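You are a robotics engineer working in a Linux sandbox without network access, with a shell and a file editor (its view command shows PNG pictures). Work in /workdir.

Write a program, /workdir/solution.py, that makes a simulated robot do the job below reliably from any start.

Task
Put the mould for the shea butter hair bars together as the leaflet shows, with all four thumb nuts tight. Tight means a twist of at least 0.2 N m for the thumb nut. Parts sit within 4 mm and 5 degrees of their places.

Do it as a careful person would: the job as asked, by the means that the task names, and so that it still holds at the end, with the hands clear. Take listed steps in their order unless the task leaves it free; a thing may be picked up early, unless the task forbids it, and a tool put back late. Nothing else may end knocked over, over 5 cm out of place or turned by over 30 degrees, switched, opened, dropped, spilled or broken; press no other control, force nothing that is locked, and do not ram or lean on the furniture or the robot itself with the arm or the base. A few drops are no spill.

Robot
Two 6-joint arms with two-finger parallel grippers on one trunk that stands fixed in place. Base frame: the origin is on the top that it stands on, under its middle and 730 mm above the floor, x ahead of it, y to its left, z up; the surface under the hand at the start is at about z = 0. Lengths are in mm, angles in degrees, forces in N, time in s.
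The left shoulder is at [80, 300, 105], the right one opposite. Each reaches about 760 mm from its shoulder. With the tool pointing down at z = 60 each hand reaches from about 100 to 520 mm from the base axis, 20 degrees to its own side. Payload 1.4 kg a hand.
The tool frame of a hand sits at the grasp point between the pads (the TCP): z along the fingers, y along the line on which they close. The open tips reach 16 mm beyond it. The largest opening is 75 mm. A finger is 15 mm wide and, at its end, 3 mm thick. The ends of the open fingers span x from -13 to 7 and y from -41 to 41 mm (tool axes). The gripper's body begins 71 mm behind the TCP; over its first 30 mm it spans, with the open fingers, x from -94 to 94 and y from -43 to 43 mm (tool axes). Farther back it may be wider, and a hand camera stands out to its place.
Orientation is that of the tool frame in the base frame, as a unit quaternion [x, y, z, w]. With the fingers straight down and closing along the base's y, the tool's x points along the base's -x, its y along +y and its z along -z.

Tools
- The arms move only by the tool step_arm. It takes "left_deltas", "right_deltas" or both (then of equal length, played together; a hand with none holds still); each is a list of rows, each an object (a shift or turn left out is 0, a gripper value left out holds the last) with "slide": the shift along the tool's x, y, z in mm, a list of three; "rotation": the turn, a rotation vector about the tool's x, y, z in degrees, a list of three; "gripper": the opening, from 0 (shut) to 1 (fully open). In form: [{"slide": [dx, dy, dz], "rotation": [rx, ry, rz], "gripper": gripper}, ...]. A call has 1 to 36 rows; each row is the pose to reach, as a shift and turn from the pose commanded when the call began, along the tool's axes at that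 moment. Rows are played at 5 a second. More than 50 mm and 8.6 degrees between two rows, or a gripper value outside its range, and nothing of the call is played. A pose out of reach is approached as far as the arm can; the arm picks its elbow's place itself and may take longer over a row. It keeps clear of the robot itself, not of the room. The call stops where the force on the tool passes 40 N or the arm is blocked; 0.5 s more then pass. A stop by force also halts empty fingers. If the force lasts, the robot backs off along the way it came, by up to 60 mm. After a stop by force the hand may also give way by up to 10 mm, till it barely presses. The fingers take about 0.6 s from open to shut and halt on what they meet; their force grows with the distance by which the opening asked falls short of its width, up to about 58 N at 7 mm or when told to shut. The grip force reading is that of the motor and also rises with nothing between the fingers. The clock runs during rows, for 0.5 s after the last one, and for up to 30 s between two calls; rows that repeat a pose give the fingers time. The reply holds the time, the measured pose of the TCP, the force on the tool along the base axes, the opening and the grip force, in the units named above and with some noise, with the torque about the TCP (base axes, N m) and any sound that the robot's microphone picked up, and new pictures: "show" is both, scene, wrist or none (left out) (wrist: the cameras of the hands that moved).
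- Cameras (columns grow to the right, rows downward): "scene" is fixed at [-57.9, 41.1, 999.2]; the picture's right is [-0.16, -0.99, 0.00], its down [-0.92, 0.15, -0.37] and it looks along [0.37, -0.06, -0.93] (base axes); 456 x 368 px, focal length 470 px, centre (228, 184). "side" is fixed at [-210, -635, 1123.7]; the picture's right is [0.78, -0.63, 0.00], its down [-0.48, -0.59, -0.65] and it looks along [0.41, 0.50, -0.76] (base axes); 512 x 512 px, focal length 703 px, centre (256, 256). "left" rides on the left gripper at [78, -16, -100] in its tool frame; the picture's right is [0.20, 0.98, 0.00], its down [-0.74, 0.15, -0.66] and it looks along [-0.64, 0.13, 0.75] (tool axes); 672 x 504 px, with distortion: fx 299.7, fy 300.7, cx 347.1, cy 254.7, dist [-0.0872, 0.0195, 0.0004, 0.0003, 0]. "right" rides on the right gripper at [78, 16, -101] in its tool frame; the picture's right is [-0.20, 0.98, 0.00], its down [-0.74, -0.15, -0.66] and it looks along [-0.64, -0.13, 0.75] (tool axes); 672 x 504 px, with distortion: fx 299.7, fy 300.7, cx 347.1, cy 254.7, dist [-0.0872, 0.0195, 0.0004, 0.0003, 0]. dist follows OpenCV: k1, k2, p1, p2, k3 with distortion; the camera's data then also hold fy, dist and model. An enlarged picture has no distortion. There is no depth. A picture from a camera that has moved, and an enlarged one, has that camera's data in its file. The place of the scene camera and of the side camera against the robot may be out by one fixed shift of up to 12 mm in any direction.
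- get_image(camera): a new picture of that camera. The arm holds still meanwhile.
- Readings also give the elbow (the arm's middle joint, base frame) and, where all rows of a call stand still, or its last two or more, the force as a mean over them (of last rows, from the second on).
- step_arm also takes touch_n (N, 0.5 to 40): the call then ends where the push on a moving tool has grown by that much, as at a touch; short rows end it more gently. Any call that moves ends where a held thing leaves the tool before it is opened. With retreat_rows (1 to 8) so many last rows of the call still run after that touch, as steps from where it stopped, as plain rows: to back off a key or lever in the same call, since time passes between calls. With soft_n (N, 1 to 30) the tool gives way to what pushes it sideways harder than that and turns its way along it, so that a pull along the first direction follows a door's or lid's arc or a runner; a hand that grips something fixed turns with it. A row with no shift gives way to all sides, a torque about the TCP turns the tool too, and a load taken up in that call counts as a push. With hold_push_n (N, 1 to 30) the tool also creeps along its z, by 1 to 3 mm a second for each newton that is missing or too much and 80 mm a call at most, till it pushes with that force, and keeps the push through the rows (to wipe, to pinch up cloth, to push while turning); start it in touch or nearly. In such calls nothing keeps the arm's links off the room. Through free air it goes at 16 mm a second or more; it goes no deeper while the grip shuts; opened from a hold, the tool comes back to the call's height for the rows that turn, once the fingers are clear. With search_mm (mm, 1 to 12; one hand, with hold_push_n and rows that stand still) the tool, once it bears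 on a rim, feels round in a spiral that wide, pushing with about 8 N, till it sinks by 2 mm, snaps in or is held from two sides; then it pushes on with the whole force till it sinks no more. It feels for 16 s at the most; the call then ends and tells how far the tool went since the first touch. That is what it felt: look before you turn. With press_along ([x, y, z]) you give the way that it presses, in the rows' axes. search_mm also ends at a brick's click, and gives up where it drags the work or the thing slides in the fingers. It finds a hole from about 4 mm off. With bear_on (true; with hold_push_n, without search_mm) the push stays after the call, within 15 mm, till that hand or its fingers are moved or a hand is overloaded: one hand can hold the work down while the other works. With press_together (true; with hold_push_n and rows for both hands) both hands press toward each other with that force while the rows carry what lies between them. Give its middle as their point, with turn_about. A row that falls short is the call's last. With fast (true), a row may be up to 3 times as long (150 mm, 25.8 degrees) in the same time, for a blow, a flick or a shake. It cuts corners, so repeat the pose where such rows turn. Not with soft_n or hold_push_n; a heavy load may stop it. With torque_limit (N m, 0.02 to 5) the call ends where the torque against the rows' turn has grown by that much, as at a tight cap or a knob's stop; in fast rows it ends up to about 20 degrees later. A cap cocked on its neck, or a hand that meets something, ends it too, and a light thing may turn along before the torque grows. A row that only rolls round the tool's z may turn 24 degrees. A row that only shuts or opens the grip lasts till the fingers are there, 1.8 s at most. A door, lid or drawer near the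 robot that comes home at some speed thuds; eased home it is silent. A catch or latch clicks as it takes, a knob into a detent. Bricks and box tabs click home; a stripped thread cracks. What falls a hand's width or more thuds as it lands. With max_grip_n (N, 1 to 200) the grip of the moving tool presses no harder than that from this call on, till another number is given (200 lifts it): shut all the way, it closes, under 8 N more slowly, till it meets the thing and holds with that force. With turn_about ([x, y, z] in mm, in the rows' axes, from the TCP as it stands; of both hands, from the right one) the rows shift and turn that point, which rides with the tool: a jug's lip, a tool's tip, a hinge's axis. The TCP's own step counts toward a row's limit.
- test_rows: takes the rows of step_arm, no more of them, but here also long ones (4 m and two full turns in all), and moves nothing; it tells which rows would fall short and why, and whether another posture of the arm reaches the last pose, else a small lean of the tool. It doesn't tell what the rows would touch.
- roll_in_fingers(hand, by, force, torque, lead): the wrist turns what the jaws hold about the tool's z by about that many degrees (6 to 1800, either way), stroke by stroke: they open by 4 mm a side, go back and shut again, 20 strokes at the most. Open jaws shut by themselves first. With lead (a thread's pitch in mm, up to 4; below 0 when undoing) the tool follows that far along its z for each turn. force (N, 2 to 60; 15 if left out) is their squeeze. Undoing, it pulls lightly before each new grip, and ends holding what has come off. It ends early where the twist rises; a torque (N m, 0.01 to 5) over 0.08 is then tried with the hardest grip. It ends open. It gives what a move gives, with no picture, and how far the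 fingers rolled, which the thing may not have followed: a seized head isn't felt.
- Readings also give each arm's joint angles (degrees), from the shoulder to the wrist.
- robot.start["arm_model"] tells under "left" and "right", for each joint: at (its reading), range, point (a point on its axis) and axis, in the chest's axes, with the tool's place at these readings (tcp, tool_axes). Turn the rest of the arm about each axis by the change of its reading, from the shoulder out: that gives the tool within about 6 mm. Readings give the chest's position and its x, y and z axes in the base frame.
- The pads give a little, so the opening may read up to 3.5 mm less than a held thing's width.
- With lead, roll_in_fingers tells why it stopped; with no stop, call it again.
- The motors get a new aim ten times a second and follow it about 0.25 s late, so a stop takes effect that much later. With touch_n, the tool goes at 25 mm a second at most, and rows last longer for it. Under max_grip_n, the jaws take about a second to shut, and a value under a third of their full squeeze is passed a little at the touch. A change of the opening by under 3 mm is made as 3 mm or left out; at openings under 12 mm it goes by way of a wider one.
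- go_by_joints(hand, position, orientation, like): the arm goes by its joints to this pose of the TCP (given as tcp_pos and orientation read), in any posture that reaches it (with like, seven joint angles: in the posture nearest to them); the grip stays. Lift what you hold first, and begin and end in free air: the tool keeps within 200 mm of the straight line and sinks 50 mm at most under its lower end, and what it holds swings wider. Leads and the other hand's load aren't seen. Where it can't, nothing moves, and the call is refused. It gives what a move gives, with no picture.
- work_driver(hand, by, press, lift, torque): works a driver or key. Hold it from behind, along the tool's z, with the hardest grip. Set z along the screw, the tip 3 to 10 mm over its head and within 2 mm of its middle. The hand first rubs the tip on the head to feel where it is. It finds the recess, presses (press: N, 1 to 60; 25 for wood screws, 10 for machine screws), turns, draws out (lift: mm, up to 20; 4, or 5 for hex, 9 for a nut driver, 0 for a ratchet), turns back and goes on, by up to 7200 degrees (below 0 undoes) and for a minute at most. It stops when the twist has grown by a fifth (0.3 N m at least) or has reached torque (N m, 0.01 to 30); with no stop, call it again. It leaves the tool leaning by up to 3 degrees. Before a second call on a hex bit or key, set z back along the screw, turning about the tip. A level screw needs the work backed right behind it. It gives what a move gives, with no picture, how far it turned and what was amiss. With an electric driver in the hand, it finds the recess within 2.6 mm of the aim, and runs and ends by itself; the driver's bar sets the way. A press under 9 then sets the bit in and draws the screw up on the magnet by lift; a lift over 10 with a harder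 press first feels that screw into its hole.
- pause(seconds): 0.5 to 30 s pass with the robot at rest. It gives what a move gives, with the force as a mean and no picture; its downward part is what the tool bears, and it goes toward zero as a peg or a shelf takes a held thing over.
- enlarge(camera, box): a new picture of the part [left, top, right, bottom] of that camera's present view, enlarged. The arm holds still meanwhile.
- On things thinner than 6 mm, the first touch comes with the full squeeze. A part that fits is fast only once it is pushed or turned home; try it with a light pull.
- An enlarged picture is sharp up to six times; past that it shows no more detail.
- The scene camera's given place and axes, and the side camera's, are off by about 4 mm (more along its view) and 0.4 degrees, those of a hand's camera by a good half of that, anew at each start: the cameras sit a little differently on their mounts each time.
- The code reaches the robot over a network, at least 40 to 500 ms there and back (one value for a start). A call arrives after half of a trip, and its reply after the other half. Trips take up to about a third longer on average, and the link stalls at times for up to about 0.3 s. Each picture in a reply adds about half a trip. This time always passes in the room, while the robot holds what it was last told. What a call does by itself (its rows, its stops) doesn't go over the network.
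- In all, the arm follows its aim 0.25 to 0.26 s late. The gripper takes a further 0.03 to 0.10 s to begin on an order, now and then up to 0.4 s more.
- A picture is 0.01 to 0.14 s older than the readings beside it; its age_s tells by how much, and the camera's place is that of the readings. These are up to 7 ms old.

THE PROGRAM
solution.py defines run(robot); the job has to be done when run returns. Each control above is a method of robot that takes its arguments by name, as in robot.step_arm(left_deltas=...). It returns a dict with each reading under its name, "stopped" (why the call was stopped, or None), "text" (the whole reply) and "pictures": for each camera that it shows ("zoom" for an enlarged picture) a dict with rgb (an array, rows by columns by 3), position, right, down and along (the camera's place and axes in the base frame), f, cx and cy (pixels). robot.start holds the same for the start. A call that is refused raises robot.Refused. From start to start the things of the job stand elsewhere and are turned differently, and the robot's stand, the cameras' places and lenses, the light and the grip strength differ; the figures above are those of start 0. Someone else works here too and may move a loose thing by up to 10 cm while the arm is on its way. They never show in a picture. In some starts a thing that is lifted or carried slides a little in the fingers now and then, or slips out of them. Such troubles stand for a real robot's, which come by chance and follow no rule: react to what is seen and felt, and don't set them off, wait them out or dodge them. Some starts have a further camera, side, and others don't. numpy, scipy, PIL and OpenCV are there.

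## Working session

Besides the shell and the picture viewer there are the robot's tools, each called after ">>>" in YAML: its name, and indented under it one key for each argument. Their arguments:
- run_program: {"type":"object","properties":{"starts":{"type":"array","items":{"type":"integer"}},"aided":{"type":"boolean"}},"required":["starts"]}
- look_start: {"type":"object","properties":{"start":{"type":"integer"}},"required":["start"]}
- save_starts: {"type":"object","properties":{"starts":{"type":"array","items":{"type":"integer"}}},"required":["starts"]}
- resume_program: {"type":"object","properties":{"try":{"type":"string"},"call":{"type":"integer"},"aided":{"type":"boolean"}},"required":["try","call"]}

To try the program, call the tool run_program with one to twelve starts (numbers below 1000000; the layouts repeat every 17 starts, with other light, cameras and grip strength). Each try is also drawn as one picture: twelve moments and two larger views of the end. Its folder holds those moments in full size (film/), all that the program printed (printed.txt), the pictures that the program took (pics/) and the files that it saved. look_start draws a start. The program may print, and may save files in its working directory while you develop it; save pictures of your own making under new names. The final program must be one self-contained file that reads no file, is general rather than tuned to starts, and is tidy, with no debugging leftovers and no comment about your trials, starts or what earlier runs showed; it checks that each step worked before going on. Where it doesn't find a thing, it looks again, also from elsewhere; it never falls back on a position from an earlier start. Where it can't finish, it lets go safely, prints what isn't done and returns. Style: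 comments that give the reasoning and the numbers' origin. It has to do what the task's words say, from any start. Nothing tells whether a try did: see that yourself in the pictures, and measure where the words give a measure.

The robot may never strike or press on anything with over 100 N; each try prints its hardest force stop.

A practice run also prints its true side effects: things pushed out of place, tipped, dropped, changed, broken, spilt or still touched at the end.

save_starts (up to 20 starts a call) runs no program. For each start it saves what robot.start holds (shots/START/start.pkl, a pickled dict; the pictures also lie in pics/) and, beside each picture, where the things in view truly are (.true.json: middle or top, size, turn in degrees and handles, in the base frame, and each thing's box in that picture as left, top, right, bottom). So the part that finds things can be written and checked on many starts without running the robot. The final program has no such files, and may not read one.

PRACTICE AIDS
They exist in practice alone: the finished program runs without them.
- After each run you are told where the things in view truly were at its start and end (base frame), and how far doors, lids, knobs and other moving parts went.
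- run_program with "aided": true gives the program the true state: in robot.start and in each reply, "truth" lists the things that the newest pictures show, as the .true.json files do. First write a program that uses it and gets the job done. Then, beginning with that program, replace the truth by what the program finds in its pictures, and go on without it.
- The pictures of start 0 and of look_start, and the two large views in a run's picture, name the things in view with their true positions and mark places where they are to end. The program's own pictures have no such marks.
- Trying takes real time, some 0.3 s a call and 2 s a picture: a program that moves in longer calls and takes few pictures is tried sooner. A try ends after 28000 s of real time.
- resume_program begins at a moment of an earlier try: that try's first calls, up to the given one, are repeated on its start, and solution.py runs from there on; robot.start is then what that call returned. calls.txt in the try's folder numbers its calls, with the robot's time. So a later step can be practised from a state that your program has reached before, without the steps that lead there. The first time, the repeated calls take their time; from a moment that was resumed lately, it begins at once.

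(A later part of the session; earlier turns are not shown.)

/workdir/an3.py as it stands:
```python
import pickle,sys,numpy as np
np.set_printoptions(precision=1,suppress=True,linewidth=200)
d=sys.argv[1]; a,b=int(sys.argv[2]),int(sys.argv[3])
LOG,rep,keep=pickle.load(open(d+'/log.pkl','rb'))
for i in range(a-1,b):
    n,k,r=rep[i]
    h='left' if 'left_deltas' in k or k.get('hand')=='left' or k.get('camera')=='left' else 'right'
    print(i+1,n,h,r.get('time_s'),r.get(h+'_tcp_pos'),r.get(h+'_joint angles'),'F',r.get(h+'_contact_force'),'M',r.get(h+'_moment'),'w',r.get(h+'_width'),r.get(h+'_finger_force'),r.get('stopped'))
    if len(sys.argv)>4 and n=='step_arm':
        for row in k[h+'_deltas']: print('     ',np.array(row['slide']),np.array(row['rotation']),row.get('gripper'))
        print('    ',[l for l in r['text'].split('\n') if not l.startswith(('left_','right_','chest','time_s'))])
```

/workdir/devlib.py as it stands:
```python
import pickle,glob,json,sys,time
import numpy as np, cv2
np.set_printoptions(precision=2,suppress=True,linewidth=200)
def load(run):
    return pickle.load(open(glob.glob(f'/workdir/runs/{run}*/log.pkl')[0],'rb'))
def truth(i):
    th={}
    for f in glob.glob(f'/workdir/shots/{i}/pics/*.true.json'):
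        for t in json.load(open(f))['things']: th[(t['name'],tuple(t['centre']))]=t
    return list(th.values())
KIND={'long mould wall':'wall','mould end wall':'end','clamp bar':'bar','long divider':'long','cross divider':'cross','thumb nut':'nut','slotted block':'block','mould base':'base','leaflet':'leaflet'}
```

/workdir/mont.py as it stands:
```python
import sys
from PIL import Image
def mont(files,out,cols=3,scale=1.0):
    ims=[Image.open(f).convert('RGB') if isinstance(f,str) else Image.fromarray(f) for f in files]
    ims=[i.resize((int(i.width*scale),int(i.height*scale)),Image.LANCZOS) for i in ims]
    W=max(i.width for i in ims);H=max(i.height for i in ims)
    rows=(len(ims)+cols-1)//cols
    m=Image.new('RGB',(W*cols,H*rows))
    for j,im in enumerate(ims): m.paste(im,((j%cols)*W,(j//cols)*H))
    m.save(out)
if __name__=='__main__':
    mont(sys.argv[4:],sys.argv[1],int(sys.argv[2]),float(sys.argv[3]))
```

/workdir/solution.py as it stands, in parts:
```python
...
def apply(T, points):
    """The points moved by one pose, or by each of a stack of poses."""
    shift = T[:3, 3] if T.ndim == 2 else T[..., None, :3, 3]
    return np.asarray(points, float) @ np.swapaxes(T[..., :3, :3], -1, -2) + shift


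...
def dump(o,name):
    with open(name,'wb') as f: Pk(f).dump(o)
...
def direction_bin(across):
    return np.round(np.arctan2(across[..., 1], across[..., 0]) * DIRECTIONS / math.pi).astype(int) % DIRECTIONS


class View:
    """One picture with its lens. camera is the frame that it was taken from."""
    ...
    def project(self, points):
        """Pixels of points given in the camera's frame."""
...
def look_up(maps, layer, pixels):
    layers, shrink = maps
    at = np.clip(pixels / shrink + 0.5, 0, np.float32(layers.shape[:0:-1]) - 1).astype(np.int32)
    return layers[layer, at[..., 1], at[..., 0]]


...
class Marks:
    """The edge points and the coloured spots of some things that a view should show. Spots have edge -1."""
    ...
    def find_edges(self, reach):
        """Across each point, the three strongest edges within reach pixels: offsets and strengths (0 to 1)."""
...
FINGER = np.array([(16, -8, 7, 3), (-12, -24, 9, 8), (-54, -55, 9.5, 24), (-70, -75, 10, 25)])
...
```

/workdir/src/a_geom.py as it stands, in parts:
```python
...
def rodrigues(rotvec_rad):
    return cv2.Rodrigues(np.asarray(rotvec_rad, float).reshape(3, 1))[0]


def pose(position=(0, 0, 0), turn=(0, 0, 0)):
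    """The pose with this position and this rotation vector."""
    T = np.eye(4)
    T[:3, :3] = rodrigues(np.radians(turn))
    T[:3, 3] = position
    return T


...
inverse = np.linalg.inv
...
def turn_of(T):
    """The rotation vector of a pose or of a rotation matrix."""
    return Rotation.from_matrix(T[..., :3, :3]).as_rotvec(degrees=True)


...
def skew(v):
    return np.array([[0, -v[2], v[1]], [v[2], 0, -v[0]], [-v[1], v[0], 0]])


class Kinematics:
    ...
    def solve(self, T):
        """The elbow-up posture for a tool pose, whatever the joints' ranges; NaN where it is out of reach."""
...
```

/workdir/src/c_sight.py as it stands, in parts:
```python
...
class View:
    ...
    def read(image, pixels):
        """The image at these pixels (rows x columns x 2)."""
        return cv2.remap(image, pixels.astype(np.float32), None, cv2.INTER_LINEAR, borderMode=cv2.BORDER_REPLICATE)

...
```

```bash
cd /workdir && cat > an8.py <<'E'
from devlib import *
import os
exec(open('src/a_geom.py').read())
np.set_printoptions(precision=1,suppress=True,linewidth=220)
rad=math.radians(1)
sets={}
for f in sorted(glob.glob('v/err_*.pkl')):
    O=pickle.load(open(f,'rb'))
    for arm in('left','right'):
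        L=[o for o in O if o['arm']==arm]; sel=[]
        for o in L:
            if sum(np.abs(o['reading']-l['reading']).max()<6 for l in sel)<2: sel.append(o)
        if len(sel)>8: sets[f[6:-4]+arm[0]]=(sel,L[-1]['cam'])
def rows(o,cam,names):
    T=o['T']@o['cam']@inverse(cam); R=T[:3,:3]; p=T[:3,3]
    y=np.r_[p-o['read'][:3,3],turn_of(T@inverse(o['read']))]
    B=block_diag(R,R); C=B@o['cov']@B.T+np.diag([.5,.5,.5,.1,.1,.1])**2
    J=o['J']; I=np.eye(3); Z=0*I; q=np.radians(o['reading'])
    base=np.array([80,300*(1 if o['arm']=='left' else -1),0]); 
    W=o['read'][:3,3]-base; a=math.atan2(W[1],W[0]); Rz=rodrigues((0,0,a))
    cols=dict(off=(J,2.),sag=(J*o['lev'],1.),lead=(J*np.clip(o['lead'],-5,5),.1),play=(J*np.tanh(o['lead']/.25),.1),
      bt=(np.vstack([I,Z]),5.),br=(np.vstack([-rad*skew(W),I]),1.),wr=(np.vstack([Z,I]),2.),tr=(np.vstack([Z,R]),2.),tt=(np.vstack([R,Z]),3.),
      ar=(np.vstack([Z,Rz]),2.),at=(np.vstack([Rz,Z]),3.),mt=(np.vstack([R,Z]),1.),mr=(np.vstack([-rad*skew(-R@cam[:3,3])@R,R]),.25),
      sin=(J*np.sin(q),1.5),cos=(J*np.cos(q),1.5),sin2=(J*np.sin(2*q),.7),cos2=(J*np.cos(2*q),.7))
    return y,C,np.hstack([cols[n][0]*cols[n][1] for n in names]),np.concatenate([[cols[n][1]]*cols[n][0].shape[1] for n in names]),[cols[n][0].shape[1] for n in names]
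def ev(names,show=False):
    out=[]
    for k,(sel,cam) in sets.items():
        r=[rows(o,cam,names) for o in sel]; y=np.concatenate([x[0] for x in r]); C=block_diag(*[x[1] for x in r]); A=np.vstack([x[2] for x in r])
        S=C+A@A.T; al=np.linalg.solve(S,y); out.append(y@al+np.linalg.slogdet(S)[1]-np.linalg.slogdet(C)[1])
        if show:
            w=A.T@al*r[0][3]; res=(y-A@A.T@al).reshape(-1,6)
            print(k,len(sel),' '.join(f'{n}{x}' for n,x in zip(names,np.split(w,np.cumsum(r[0][4])[:-1])) if n not in('lead','play','mt','mr')),'rms',np.round(res.std(0),2).tolist())
    print('+'.join(names),np.round(out),round(sum(out)))
if __name__=='__main__':
    c=['lead','play','mt','mr']
    for n in (['off','sag'],['off','sag','bt'],['off','sag','br'],['off','sag','bt','br'],['off','sag','wr'],['off','sag','bt','wr'],['off','sag','sin','cos'],['off','sag','sin','cos','sin2','cos2'],['sag','bt','wr'],['sag','bt','wr','tr'],['sag','bt','wr','ar'],['sag','bt','wr','ar','at'],['sag','bt','wr','tr','tt'],['off','sag','bt','br','wr'],['off','sag','bt','br','wr','tr','tt','ar','at']): ev(n+c)
    ev(['off','sag','bt','br']+c,1); ev(['off','sag','bt','wr']+c,1)
E
python3 an8.py
```

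```text
off+sag+lead+play+mt+mr [ 420.  908.  619. 1101. 2190.  495. 4541.] 10274
off+sag+bt+lead+play+mt+mr [ 404.  422.  611.  909. 1222.  179. 3908.] 7656
off+sag+br+lead+play+mt+mr [ 279.  487.  344.  438. 1377.  282. 3512.] 6720
off+sag+bt+br+lead+play+mt+mr [ 204.  243.  341.  233.  354.  154. 3234.] 4762
off+sag+wr+lead+play+mt+mr [ 351.  849.  493.  756. 1300.  404. 3864.] 8017
off+sag+bt+wr+lead+play+mt+mr [ 319.  310.  479.  578.  586.  165. 3427.] 5863
off+sag+sin+cos+lead+play+mt+mr [ 436.  638.  611.  834. 1646.  248. 3209.] 7621
off+sag+sin+cos+sin2+cos2+lead+play+mt+mr [ 415.  626.  626.  783. 1576.  239. 3100.] 7367
sag+bt+wr+lead+play+mt+mr [ 309.  781.  466.  810. 1310.  273. 4711.] 8661
sag+bt+wr+tr+lead+play+mt+mr [ 319.  680.  477.  816. 1266.  188. 4494.] 8240
sag+bt+wr+ar+lead+play+mt+mr [ 250.  560.  450.  623.  775.  232. 3680.] 6569
sag+bt+wr+ar+at+lead+play+mt+mr [ 253.  542.  451.  585.  714.  219. 3423.] 6187
sag+bt+wr+tr+tt+lead+play+mt+mr [ 323.  681.  480.  821. 1265.  192. 4408.] 8171
off+sag+bt+br+wr+lead+play+mt+mr [ 217.  244.  352.  243.  345.  165. 3200.] 4766
off+sag+bt+br+wr+tr+tt+ar+at+lead+play+mt+mr [ 214.  272.  369.  266.  367.  176. 2858.] 4522
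012_start1l 24 off[-0.1  0.8  0.3  0.2  0.2  0. ] sag[ 0.   0.1 -0.1  0.7  1.7 -0. ] bt[ 3.3  0.  -1.3] br[-0.  -1.1 -0.1] rms [0.34, 0.73, 1.35, 0.21, 0.18, 0.13]
014_start0l 31 off[ 0.5  0.3  0.2 -1.5 -1.3  2.9] sag[0.  0.1 0.1 1.2 1.  0. ] bt[-3.7  4.   0.2] br[ 0.1 -0.9  0.9] rms [0.54, 0.63, 0.53, 0.23, 0.33, 0.13]
014_start0r 53 off[ 0.   0.5  0.3 -0.1 -0.   0.3] sag[ 0.   0.3 -0.2  2.1  0.8 -0.1] bt[ 0.7 -1.1  0.6] br[ 0.1 -0.7 -0. ] rms [0.64, 0.58, 0.32, 0.12, 0.16, 0.15]
014_start3l 32 off[ 0.2  0.9  0.2  0.2  1.  -1.5] sag[ 0.   0.3  0.   1.4  1.5 -0. ] bt[ 4.5 -2.6 -0.8] br[-0.1 -1.5  0. ] rms [0.63, 0.88, 0.65, 0.17, 0.12, 0.12]
014_start3r 61 off[-0.5  0.4  0.   0.7 -0.8  1.9] sag[0.  0.4 0.1 2.5 1.  0. ] bt[ 4.6 -2.7 -1.9] br[-0.  -1.1  0.3] rms [0.51, 0.58, 0.36, 0.16, 0.12, 0.09]
014_start6l 9 off[ 0.  -1.5  0.1 -2.4  0.   2.9] sag[0.  1.6 0.4 0.5 0.4 0.1] bt[-7.1  2.3 -0.8] br[-0.1 -0.9 -0. ] rms [1.05, 3.71, 1.39, 0.37, 0.26, 0.17]
014_start6r 10 off[  1.8 -13.1   2.8  -5.9   2.    1.4] sag[ 0.  14.9  3.6  1.3  2.  -0.3] bt[ 0.3  3.9 30.7] br[ 3.8  0.1 -0.6] rms [1.97, 5.08, 5.05, 1.68, 1.89, 0.41]
off+sag+bt+br+lead+play+mt+mr [ 204.  243.  341.  233.  354.  154. 3234.] 4762
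012_start1l 24 off[ 0.   0.6 -0.9  1.   0.1 -0.1] sag[ 0.  -0.   0.7 -0.1  2.  -0. ] bt[ 2.3  0.2 -0.3] wr[ 0.1 -1.   0.1] rms [0.51, 0.86, 1.62, 0.22, 0.21, 0.13]
014_start0l 31 off[-0.2 -0.1 -0.1 -1.3 -1.4  2.8] sag[ 0.   0.1  0.4 -0.7  0.4  0. ] bt[-4.6  4.1  1.1] wr[ 0.3 -0.7  0.2] rms [0.62, 0.69, 0.96, 0.25, 0.33, 0.13]
014_start0r 53 off[-0.   0.3  0.8  0.3 -0.   0. ] sag[ 0.   0.3 -1.3  2.8  0.3 -0.1] bt[-0.3 -1.   0.7] wr[ 0.  -0.6 -0.3] rms [0.7, 0.61, 0.94, 0.11, 0.18, 0.15]
014_start3l 32 off[ 0.2  0.9 -1.5  0.9  1.  -1.5] sag[ 0.  -0.2  1.5  1.1  0.   0. ] bt[ 2.9 -2.7  1.3] wr[ 0.1 -1.3 -0. ] rms [0.81, 1.34, 1.94, 0.19, 0.14, 0.12]
014_start3r 61 off[-0.3  0.1 -0.1  1.4 -0.9  1.8] sag[ 0.   0.2 -0.3  1.7  0.4  0.1] bt[ 3.1 -2.7 -3. ] wr[-0.2 -0.9 -0. ] rms [0.64, 0.83, 1.02, 0.22, 0.12, 0.08]
014_start6l 9 off[ 0.1 -1.6 -0.6 -1.5 -0.4  2.7] sag[0.  1.5 0.4 0.3 0.9 0.1] bt[-8.   2.7 -1. ] wr[ 0.  -0.9  0.2] rms [1.06, 3.42, 1.34, 0.36, 0.28, 0.17]
014_start6r 10 off[  1.4 -13.2   2.4  -2.3   1.5   2.8] sag[ 0.  12.6  2.6  2.2  5.6 -0.5] bt[ 9.8 -3.2 26.5] wr[ 3.5 -1.   0.4] rms [2.21, 5.01, 5.59, 1.68, 1.88, 0.41]
off+sag+bt+wr+lead+play+mt+mr [ 319.  310.  479.  578.  586.  165. 3427.] 5863
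```

```bash
cd /workdir && python3 an3.py runs/014_start0 424 430 | cut -c1-250; python3 an3.py runs/014_start3 450 452 | cut -c1-250;  python3 an3.py runs/014_start5 113 123 | cut -c1-250; python3 an3.py runs/014_start3 452 452 1 | tail -12 | cut -c1-200; python3 mont.py /tmp/m.png 2 1.0 runs/014_start0/o0424w.jpg runs/014_start0/o0424.jpg runs/014_start3/o0450w.jpg runs/014_start3/o0450.jpg
```

```text
424 enlarge right None None None F None M None w None None None
425 step_arm left 918.7 [356.0, 75.4, 94.9] [31.2, 18.6, 0.0, 89.5, 72.7, 90.6, 113.2] F [1.7, -1.8, 0.5] M [0.08, 0.07, -0.04] w 24.8 8.0 None
426 step_arm left 924.7 [367.9, 81.3, 97.2] [42.9, 20.9, 0.0, 86.5, 72.7, 92.4, -102.5] F [2.2, -2.0, 1.3] M [-0.09, -0.05, 0.15] w 25.5 10.7 None
427 step_arm left 926.3 [367.9, 81.4, 97.2] [42.9, 20.9, 0.0, 86.5, 72.7, 92.4, -102.5] F [2.8, -0.6, 1.1] M [-0.15, -0.08, 0.18] w 25.2 54.5 None
428 step_arm left 927.9 [370.0, 83.2, 97.6] [42.4, 20.3, 0.0, 87.3, 72.2, 92.3, -104.2] F [4.3, -4.6, 0.9] M [0.0, -0.1, 0.32] w 24.8 53.6 None
429 step_arm left 929.5 [370.2, 83.3, 97.5] [42.1, 19.6, 0.0, 88.2, 71.4, 91.8, -105.6] F [4.8, -5.5, 2.3] M [0.01, -0.07, 0.34] w 24.8 53.3 None
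430 step_arm left 931.7 [378.1, 86.3, 103.9] [41.3, 18.1, 0.0, 89.0, 70.0, 92.6, -109.0] F [-0.3, 0.4, -0.1] M [-0.05, 0.06, -0.01] w 0.0 44.6 stopped in row 4 (left hand): the held thing left the tool; the commanded pose is now the measured one
450 enlarge right None None None F None M None w None None None
451 step_arm left 825.2 [244.3, -24.4, 100.6] [52.9, 17.2, 0.0, 90.7, 71.1, 87.2, 111.8] F [0.7, -0.4, 0.5] M [-0.03, 0.02, -0.08] w 26.0 13.0 None
452 step_arm left 831.5 [225.4, -23.4, 96.5] [66.7, 17.0, 0.0, 90.7, 71.8, 83.7, -104.6] F [-0.7, 0.4, 0.1] M [-0.05, -0.09, 0.0] w 0.6 0.2 stopped in row 25 (left hand): the held thing left the tool; the commanded pose is now the measured one
113 enlarge right None None None F None M None w None None None
114 step_arm left 285.9 [356.7, 71.2, 97.1] [30.9, 16.1, 0.0, 93.0, 68.2, 88.9, 112.2] F [2.1, 0.4, 0.0] M [0.03, 0.02, -0.04] w 26.1 11.6 None
115 step_arm left 291.8 [356.3, 72.7, 95.6] [43.7, 16.9, 0.0, 91.9, 68.0, 89.1, -102.5] F [1.5, -0.6, 0.6] M [-0.11, 0.01, 0.21] w 26.1 12.8 None
116 step_arm left 293.3 [356.2, 72.7, 95.5] [43.7, 16.9, 0.0, 91.8, 68.0, 89.1, -102.5] F [0.5, 0.6, 0.1] M [-0.12, -0.08, 0.25] w 25.4 52.6 None
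117 step_arm left 294.9 [358.7, 74.9, 96.3] [43.3, 16.6, 0.0, 92.1, 67.9, 89.4, -104.2] F [3.4, -5.7, 2.1] M [-0.18, 0.01, 0.32] w 25.4 53.3 None
118 step_arm left 296.4 [358.9, 75.1, 96.4] [43.2, 16.3, 0.0, 92.5, 67.7, 89.4, -105.8] F [3.8, -6.9, 2.7] M [0.42, 0.29, 0.33] w 25.4 53.3 None
119 step_arm left 297.8 [359.0, 75.0, 96.5] [43.1, 16.0, 0.0, 92.9, 67.6, 89.4, -107.6] F [4.3, -7.9, 2.8] M [0.38, 0.26, 0.38] w 25.4 52.6 None
120 step_arm left 299.3 [359.0, 74.8, 96.6] [43.1, 15.6, 0.0, 93.6, 67.2, 89.4, -109.6] F [4.6, -7.1, 2.6] M [0.42, 0.28, 0.35] w 25.4 53.5 None
121 step_arm left 300.8 [359.1, 74.9, 96.6] [43.0, 15.1, 0.0, 94.2, 66.7, 89.4, -110.5] F [4.3, -8.7, 2.4] M [0.52, 0.25, 0.6] w 25.4 53.0 None
122 step_arm left 302.3 [359.2, 75.0, 96.6] [43.0, 14.7, 0.0, 94.7, 66.1, 89.4, -110.9] F [3.4, -7.9, 3.0] M [0.55, 0.25, 0.64] w 25.4 53.4 None
123 step_arm left 303.4 [357.9, 73.8, 95.6] [43.2, 14.8, 0.0, 94.8, 66.1, 89.3, -110.7] F [-0.1, 0.7, -0.2] M [0.47, 0.17, 0.16] w 25.4 53.1 None
      [ 2.9  5.1 -1.8] [  1.4  -1.4 159.7] None
      [ 2.7  5.2 -1.4] [  1.4  -1.5 171.7] None
      [ 2.6  5.2 -1.1] [  -1.3    1.7 -176.3] None
      [ 2.5  5.1 -0.8] [  -1.1    1.7 -164.3] None
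      [ 2.4  5.  -0.5] [  -0.9    1.7 -152.3] None
      [-1.5  2.6 -0.6] [  -0.7    1.7 -141. ] None
      [-1.5  2.5 -0.6] [  -0.6    1.7 -137. ] None
      [-5.4  0.2 -0.7] [  -0.5    1.8 -133.7] None
      [-5.4  0.1 -0.7] [  -0.4    1.8 -129.7] None
      [-5.4  0.1 -0.7] [  -0.4    1.8 -129.7] None
      [-2.3  2.9  3.8] [  -0.1   -0.4 -130. ] None
     ["left joints allow a turn about the tool's z of: [10.0, -230.0]", 'stopped in row 25 (left hand): the held thing left the tool; the commanded pose is now the measured one']
```

View /tmp/m.png

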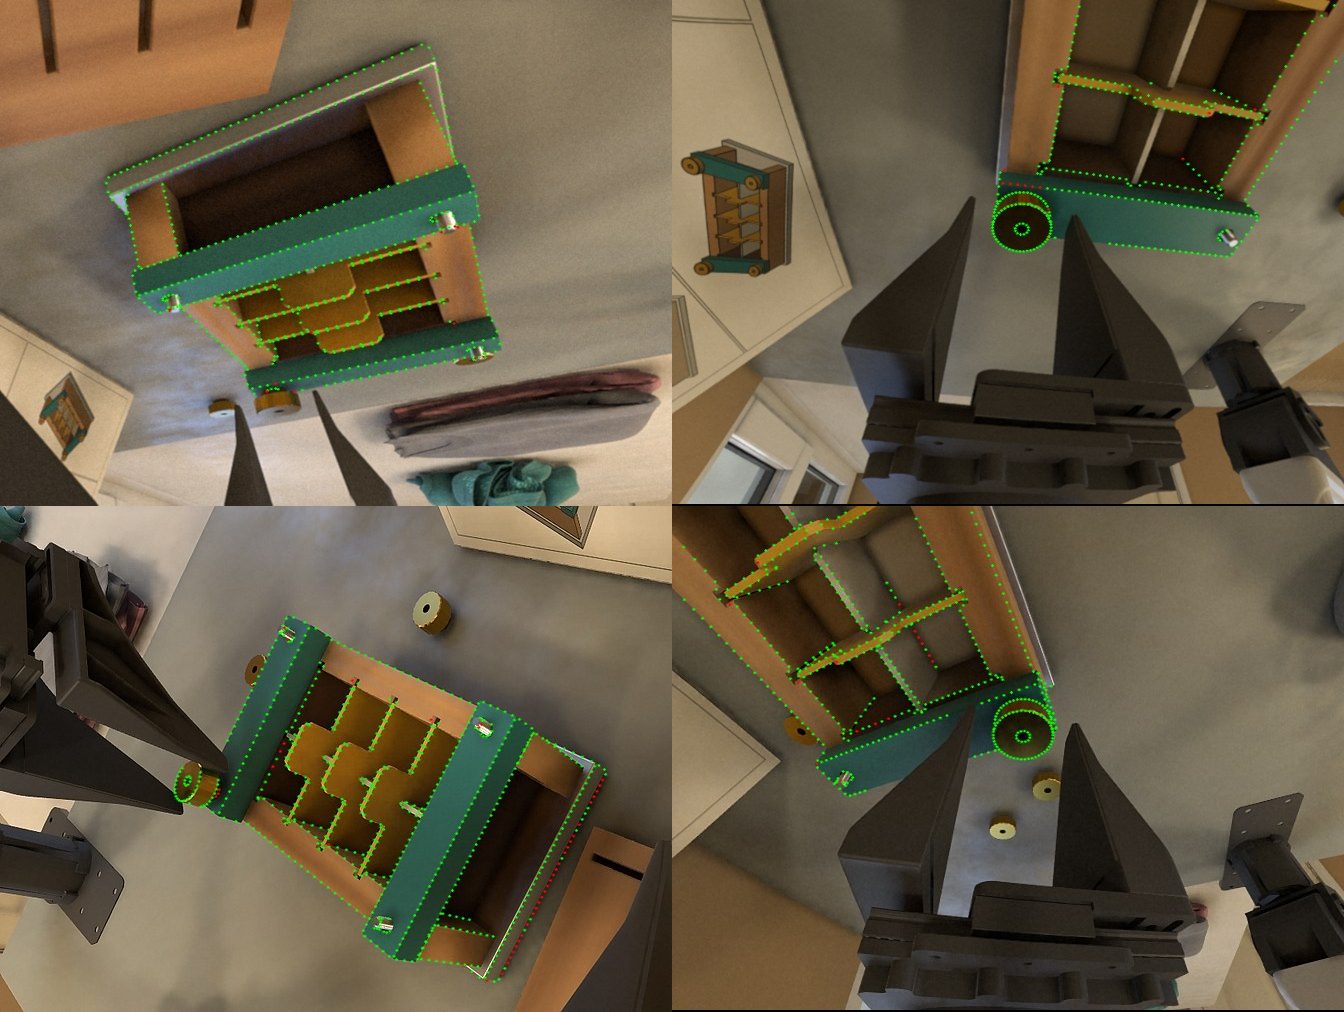

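```bash
cd /workdir && ls shots | tr '\n' ' '; cat > an9.py <<'E'
from devlib import *
exec(open('src/a_geom.py').read())
np.set_printoptions(precision=2,suppress=True,linewidth=220)
ims=[]
for n in sorted(int(x) for x in __import__('os').listdir('shots')):
    s=pickle.load(open(f'shots/{n}/start.pkl','rb')); out=[]
    for a in('left','right'):
        p=s['pictures'][a]; T=pose(s[a+'_tcp_pos'],Rotation.from_quat(s[a+'_orientation']).as_rotvec(degrees=True))
        M=inverse(T)@pose(p['position'],turn_of(np.c_[p['right'],p['down'],p['along']]))
        out+=[M[:3,3],turn_of(M),'%.1f %.1f %.1f'%(p['f'],p['cx'],p['cy']),s[a+'_width']]
    print(n,*out); ims.append(s['pictures']['left']['rgb'][170:504,150:560])
from mont import mont
mont(ims[:6],'/tmp/m.png',3,1.2)
E
python3 an9.py
```

```text
0 1 10 11 12 13 14 15 16 2 3 4 5 6 7 8 9 0 [  77.79  -16.05 -100.72] [-34.29 -28.05  74.74] 299.7 347.1 254.7 75.1 [  78.53   16.41 -101.7 ] [-29.46 -36.19  96.79] 299.7 347.1 254.7 75.1
1 [  78.12  -16.28 -100.78] [-34.25 -27.85  74.62] 299.7 347.1 254.7 75.0 [  78.93   16.29 -100.46] [-29.38 -36.25  96.82] 299.7 347.1 254.7 75.0
2 [  78.29  -16.24 -100.7 ] [-34.31 -28.05  74.75] 299.7 347.1 254.7 75.0 [  78.64   16.21 -101.29] [-29.61 -36.26  96.81] 299.7 347.1 254.7 75.0
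3 [  78.09  -15.65 -100.83] [-34.29 -27.85  74.69] 299.7 347.1 254.7 75.0 [  77.87   15.82 -101.59] [-29.38 -36.13  96.78] 299.7 347.1 254.7 75.0
4 [  77.97  -16.   -101.04] [-34.2  -27.76  74.65] 299.7 347.1 254.7 75.0 [  78.06   16.15 -101.54] [-29.26 -36.2   96.83] 299.7 347.1 254.7 75.0
5 [  78.56  -16.21 -101.28] [-34.31 -27.86  74.63] 299.7 347.1 254.7 74.9 [  77.48   16.88 -101.71] [-29.45 -36.15  96.94] 299.7 347.1 254.7 74.9
6 [  78.72  -16.09 -100.88] [-34.36 -27.99  74.67] 299.7 347.1 254.7 74.9 [  77.94   16.61 -101.58] [-29.48 -36.19  96.74] 299.7 347.1 254.7 74.9
7 [  78.42  -16.28 -100.95] [-34.45 -27.95  74.79] 299.7 347.1 254.7 75.0 [  78.22   16.47 -101.42] [-29.68 -36.17  96.83] 299.7 347.1 254.7 75.0
8 [  77.96  -16.35 -101.  ] [-34.43 -27.98  74.71] 299.7 347.1 254.7 75.0 [  78.87   16.45 -101.44] [-29.54 -36.29  96.79] 299.7 347.1 254.7 75.0
9 [  78.17  -16.51 -100.79] [-34.39 -27.91  74.68] 299.7 347.1 254.7 75.0 [  78.54   16.6  -101.37] [-29.47 -36.21  96.86] 299.7 347.1 254.7 75.0
10 [  78.23  -16.6  -100.85] [-34.38 -27.98  74.69] 299.7 347.1 254.7 74.9 [  78.82   16.47 -101.55] [-29.43 -36.28  96.82] 299.7 347.1 254.7 74.9
11 [  78.29  -15.76 -100.97] [-34.3  -27.9   74.71] 299.7 347.1 254.7 75.0 [  77.63   15.92 -101.5 ] [-29.51 -36.19  96.84] 299.7 347.1 254.7 75.0
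12 [  78.07  -16.37 -100.9 ] [-34.45 -27.8   74.8 ] 299.7 347.1 254.7 75.1 [  78.5    15.76 -101.44] [-29.57 -36.16  96.97] 299.7 347.1 254.7 75.1
13 [  78.68  -16.28 -100.92] [-34.46 -27.87  74.57] 299.7 347.1 254.7 75.1 [  77.75   16.92 -101.82] [-29.52 -36.15  96.81] 299.7 347.1 254.7 75.1
14 [  78.22  -16.19 -100.85] [-34.44 -27.88  74.64] 299.7 347.1 254.7 75.1 [  77.61   16.27 -101.6 ] [-29.42 -36.21  96.7 ] 299.7 347.1 254.7 75.1
15 [  78.2   -16.75 -101.05] [-34.44 -27.96  74.7 ] 299.7 347.1 254.7 75.0 [  78.34   16.61 -101.41] [-29.44 -36.28  96.77] 299.7 347.1 254.7 75.0
16 [  78.17  -15.85 -101.09] [-34.29 -27.95  74.67] 299.7 347.1 254.7 75.0 [  77.86   16.45 -101.17] [-29.38 -36.36  96.79] 299.7 347.1 254.7 75.0
```

View /tmp/m.png

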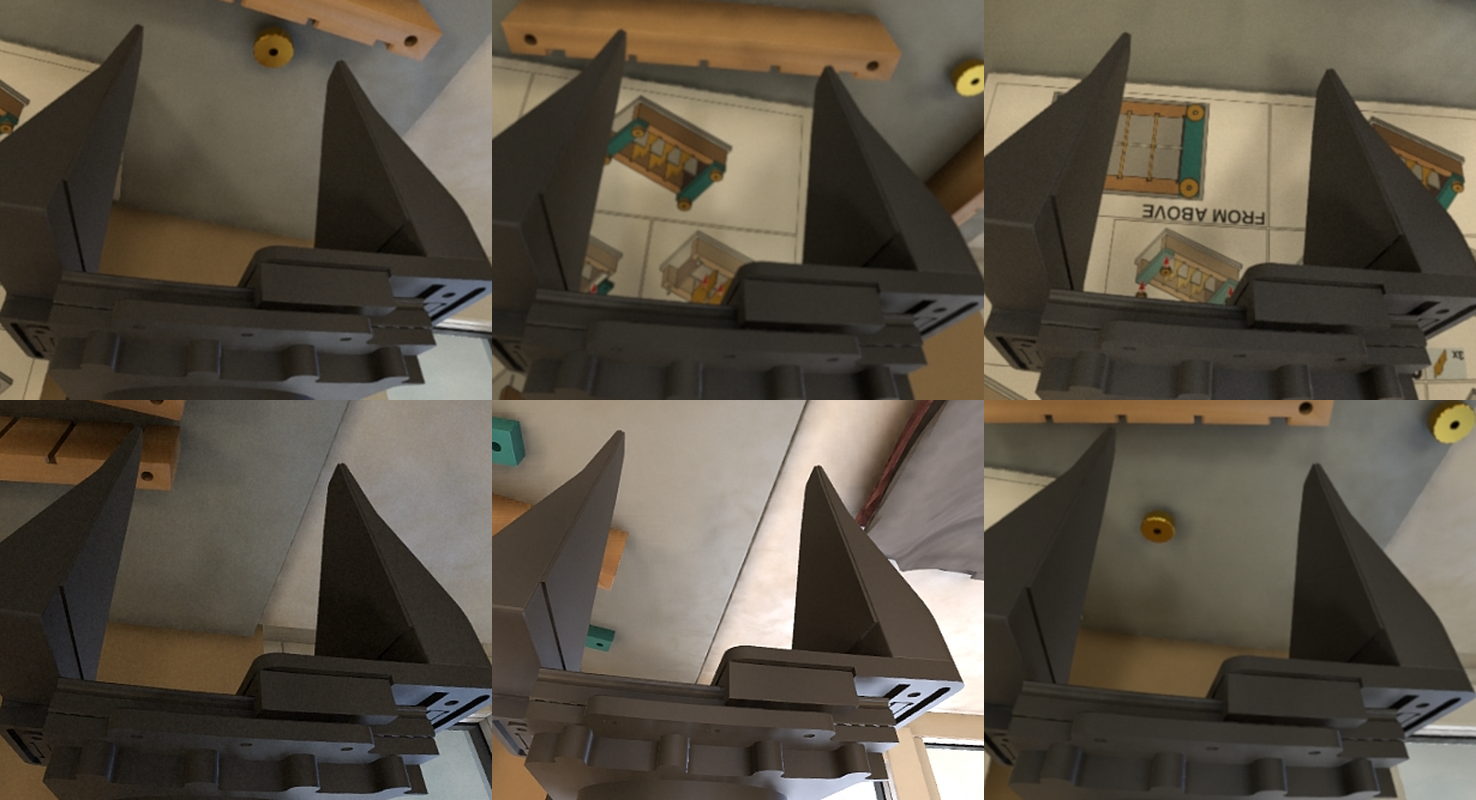

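```bash
cd /workdir && cat > an10.py <<'E'
from devlib import *
exec(open('solution.py').read())
from mont import mont
ims=[]
for n,a in((4,'left'),(4,'right')):
    s=pickle.load(open(f'shots/{n}/start.pkl','rb'))
    p=s['pictures'][a]; v=View(p,None); M=pose((78.2,-16.2,-100.9),(-34.37,-27.92,74.69)) if a=='left' else pose((78.2,16.4,-101.45),(-29.47,-36.22,96.83))
    k=2.4; im=cv2.resize((255*(p['rgb'][170:504,110:580]/255.)**.6).astype(np.uint8),None,fx=k,fy=k,interpolation=cv2.INTER_CUBIC)
    def dot(P,c):
        for u in v.project(apply(inverse(M),P)): cv2.circle(im,tuple(((u-(110,170)+.5)*k-.5).round().astype(int).tolist()),3,c,-1)
    for side in(-1,1):
        dot([(x,side*37.5,z) for z,lo,hi,t in FINGER for x in(lo,hi)],(255,0,0)); dot([(hi,side*(37.5+t),z) for z,lo,hi,t in FINGER],(0,255,0))
    ims.append(im)
mont(ims,'/tmp/m.png',1,1)
E
python3 an10.py
```

```text
(no output)
```

View /tmp/m.png

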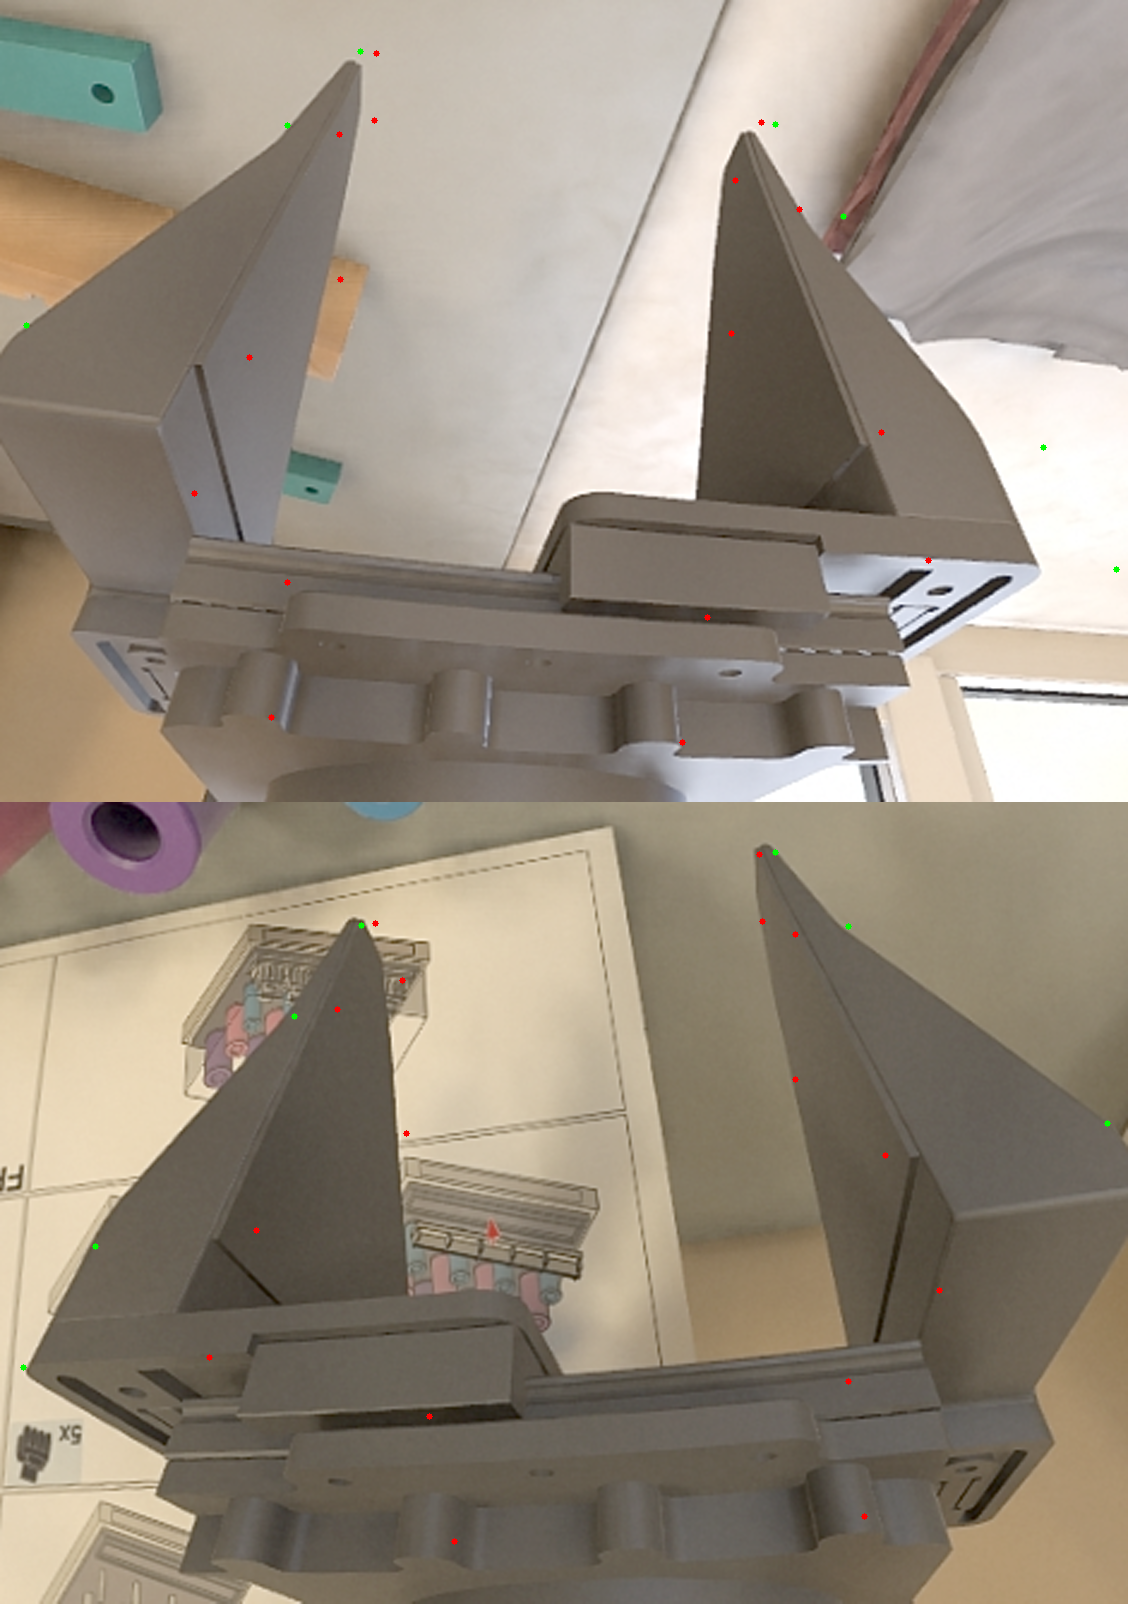

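```bash
cd /workdir && cat > an11.py <<'E'
from devlib import *
exec(open('solution.py').read())
from mont import mont
from scipy.optimize import least_squares
from scipy.sparse import lil_matrix
np.set_printoptions(precision=2,suppress=True,linewidth=220)
# params: tip front x, tip back x, back x at z=-40, tip thick, knee z, knee x, knee thick, root x, root thick(z=-48), rail x, rail z, tip z, carriage x, carriage z
p0=np.array([7,-8,-44.6,3,-12,9,8,9.5,21.7,-3,-68,16,8,-66]); ps=np.array([.5,2,3,.7,3,1,2,1,3,10,10,.05,10,10])
def segs(p,m):
    E=[]
    for s in(-1,1):
        y=lambda t:s*(37.5+t)
        E+=[((p[0],y(0),p[11]),(p[1],y(0),p[11])),((p[1],y(0),p[11]),(p[2],y(0),-40)),((p[0],y(p[3]),p[11]),(p[5],y(p[6]),p[4])),((p[5],y(p[6]),p[4]),(p[7],y(p[8]),-48))]
    E+=[((p[9],-22,p[10]),(p[9],8,p[10])),((p[12],13,p[13]),(p[12],22,p[13]))]
    return np.array(E,float)*(1,m,1)
NOM={'left':pose((78.2,-16.2,-100.9),(-34.37,-27.92,74.69)),'right':pose((78.2,16.4,-101.45),(-29.47,-36.22,96.83))}
V=[]
for n in range(17):
    s=pickle.load(open(f'shots/{n}/start.pkl','rb'))
    for a in NOM: V.append((n,a,View(s['pictures'][a],None)))
# rail and carriage: first guess from start 4 left by back-projection
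def pix(i,d,P): n,a,v=V[i]; return v.project(apply(inverse(NOM[a]@pose(d[:3],d[3:])),P))
def pts(p,a,k=10):
    E=segs(p,1 if a=='left' else -1); t=np.linspace(.12,.88,k)[:,None]
    return (E[:,None,0]*(1-t)+E[:,None,1]*t).reshape(-1,3),np.repeat(E[:,1]-E[:,0],k,0)
def search1(i,p,use):
    n,a,v=V[i]; P,W=pts(p,a); P,W=P[use],W[use]; rng=np.random.default_rng(0); best=np.zeros((1,6))
    u=pix(i,best[0],P); w=pix(i,best[0],P+.01*W)-u; lay=direction_bin(np.c_[-w[:,1],w[:,0]])
    for reach,sp in((5,2.),(2.5,.7),(1.5,.3)):
        maps=v.maps([],reach); T=np.repeat(best,600//len(best),0); T=T+rng.normal(size=T.shape)*sp*np.array([1,1,1,.05,.05,.05])
        sc=[look_up(maps,lay,pix(i,d,P)).mean()-.001*(d[:3]**2).sum() for d in T]; best=T[np.argsort(sc)[::-1][:6]]
    return best[0]
use=np.arange(100)<80
D=np.array([search1(i,p0,use) for i in range(len(V))]); p=p0.astype(float)
i=8; v=V[8][2]
for k,(uu,z) in ((9,((110+400/2.4,170+556/2.4),-68)),(12,((110+640/2.4,170+496/2.4),-62))):
    M=NOM['left']@pose(D[i][:3],D[i][3:]); r=M[:3,:3]@np.r_[(np.array(uu)-v.centre)/v.focal,1]; X=M[:3,3]+r*(z-M[2,3])/r[2]; print(X); p[k],p[k+1]=X[0],z
p0=p.copy()
for it,reach in enumerate((6,5,4,3,2.5,2,2)):
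    obs=[]
    for i,(n,a,v) in enumerate(V):
        P,W=pts(p,a); u=pix(i,D[i],P); w=pix(i,D[i],P+.01*W)-u; ac=np.c_[-w[:,1],w[:,0]]; ac/=np.linalg.norm(ac,axis=1)[:,None]
        m=Marks.__new__(Marks); m.view,m.pixels,m.across,m.on_edge=v,u,ac,np.ones(len(u),bool)
        o,st=m.find_edges(reach*(2 if it<2 else 1)); obs.append((u+o[:,:1]*ac,ac,(st[:,0]>.3)&(u[:,1]<500)))
    def f(x):
        p=x[:len(p0)]; D=x[len(p0):].reshape(-1,6); r=[(p-p0)/ps,(D/[1.5,1.5,1.8,.15,.15,.15]).ravel()]
        for i,(n,a,v) in enumerate(V):
            e=((pix(i,D[i],pts(p,a)[0])-obs[i][0])*obs[i][1]).sum(1)*obs[i][2]/.5; r.append(np.sign(e)*np.sqrt(np.log1p(e*e))*.7)
        return np.concatenate(r)
    x=np.r_[p,D.ravel()]; N=len(x); S=lil_matrix((N+100*len(V),N),dtype=int); S.setdiag(1); S[N:,:len(p0)]=1
    for i in range(len(V)): S[N+100*i:N+100*i+100,len(p0)+6*i:len(p0)+6*i+6]=1
    R=least_squares(f,x,jac_sparsity=S,max_nfev=25,x_scale='jac',tr_options=dict(atol=1e-10,btol=1e-10,maxiter=2000)); p=R.x[:len(p0)]; D=R.x[len(p0):].reshape(-1,6)
    print(round(R.cost),p,flush=True)
print('mean',D.mean(0),'sd',D.std(0)); print(np.abs(R.fun[N:]).reshape(len(V),10,10).mean((0,2)))
for i in (0,1,2,3,6,7,10,11,12,13): print(V[i][:2],(NOM[V[i][1]]@pose(D[i][:3]))[:3,3],D[i][3:])
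ims=[]
for i in(8,9,0,13):
    n,a,v=V[i]; k=1.6; im=cv2.resize((255*(v.rgb[170:504,110:580]/255.)**.6).astype(np.uint8),None,fx=k,fy=k,interpolation=cv2.INTER_CUBIC)
    for u in pix(i,D[i],pts(p,a)[0]): cv2.circle(im,tuple((16*((u-(110,170)+.5)*k-.5)).round().astype(int).tolist()),20,(255,0,0),-1,cv2.LINE_AA,4)
    ims.append(im)
mont(ims,'/tmp/m.png',2,1); pickle.dump((p,D),open('v/hand.pkl','wb'))
E
time python3 an11.py
```

```text
[  5.66 -14.63 -68.  ]
[ 11.28   9.45 -62.  ]
651 [  7.06  -6.81 -46.19   2.14 -11.48   7.55   6.67   8.33  21.09   2.55 -70.59  15.94   9.82 -64.31]
512 [  7.04  -6.46 -46.25   2.36 -12.25   7.47   7.02   8.16  21.22   2.02 -70.52  15.95   8.93 -63.97]
346 [  7.03  -6.45 -46.2    2.36 -12.27   7.49   7.01   8.19  21.18   1.84 -70.47  15.95   8.95 -64.  ]
329 [  7.03  -6.45 -46.2    2.36 -12.27   7.49   7.01   8.2   21.17   1.92 -70.5   15.95   8.91 -63.98]
317 [  7.04  -6.46 -46.18   2.35 -12.28   7.49   7.01   8.23  21.13   1.87 -70.48  15.95   8.96 -64.  ]
309 [  7.04  -6.46 -46.2    2.35 -12.26   7.49   7.01   8.23  21.13   1.95 -70.51  15.95   8.93 -63.99]
309 [  7.05  -6.47 -46.18   2.35 -12.26   7.49   7.     8.23  21.13   1.9  -70.49  15.95   8.93 -63.99]
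mean [ 0.22 -1.03  1.33  0.04 -0.01 -0.02] sd [1.44 1.17 2.5  0.06 0.06 0.17]
[0.22 0.63 0.11 0.14 0.2  0.26 0.14 0.14 0.26 0.19]
(0, 'left') [ 76.63 -17.29 -99.97] [-0.1  -0.06 -0.09]
(0, 'right') [  79.51   18.67 -100.9 ] [-0.03  0.05  0.12]
(1, 'left') [ 76.4  -15.19 -96.66] [0.17 0.07 0.11]
(1, 'right') [  80.14   17.02 -105.46] [0.11 0.04 0.25]
(3, 'left') [ 76.36 -17.18 -98.43] [ 0.02 -0.08 -0.23]
(3, 'right') [ 76.36  15.16 -98.85] [-0.04 -0.06 -0.04]
(5, 'left') [ 76.79 -13.72 -97.74] [ 0.01  0.03 -0.15]
(5, 'right') [ 79.35  16.25 -99.91] [ 0.04 -0.08 -0.13]
(6, 'left') [  78.94  -15.66 -100.25] [-0.02  0.05  0.08]
(6, 'right') [ 78.42  16.35 -99.64] [-0.   -0.03 -0.  ]
real	0m24.670s
user	0m24.087s
sys	0m0.704s
```

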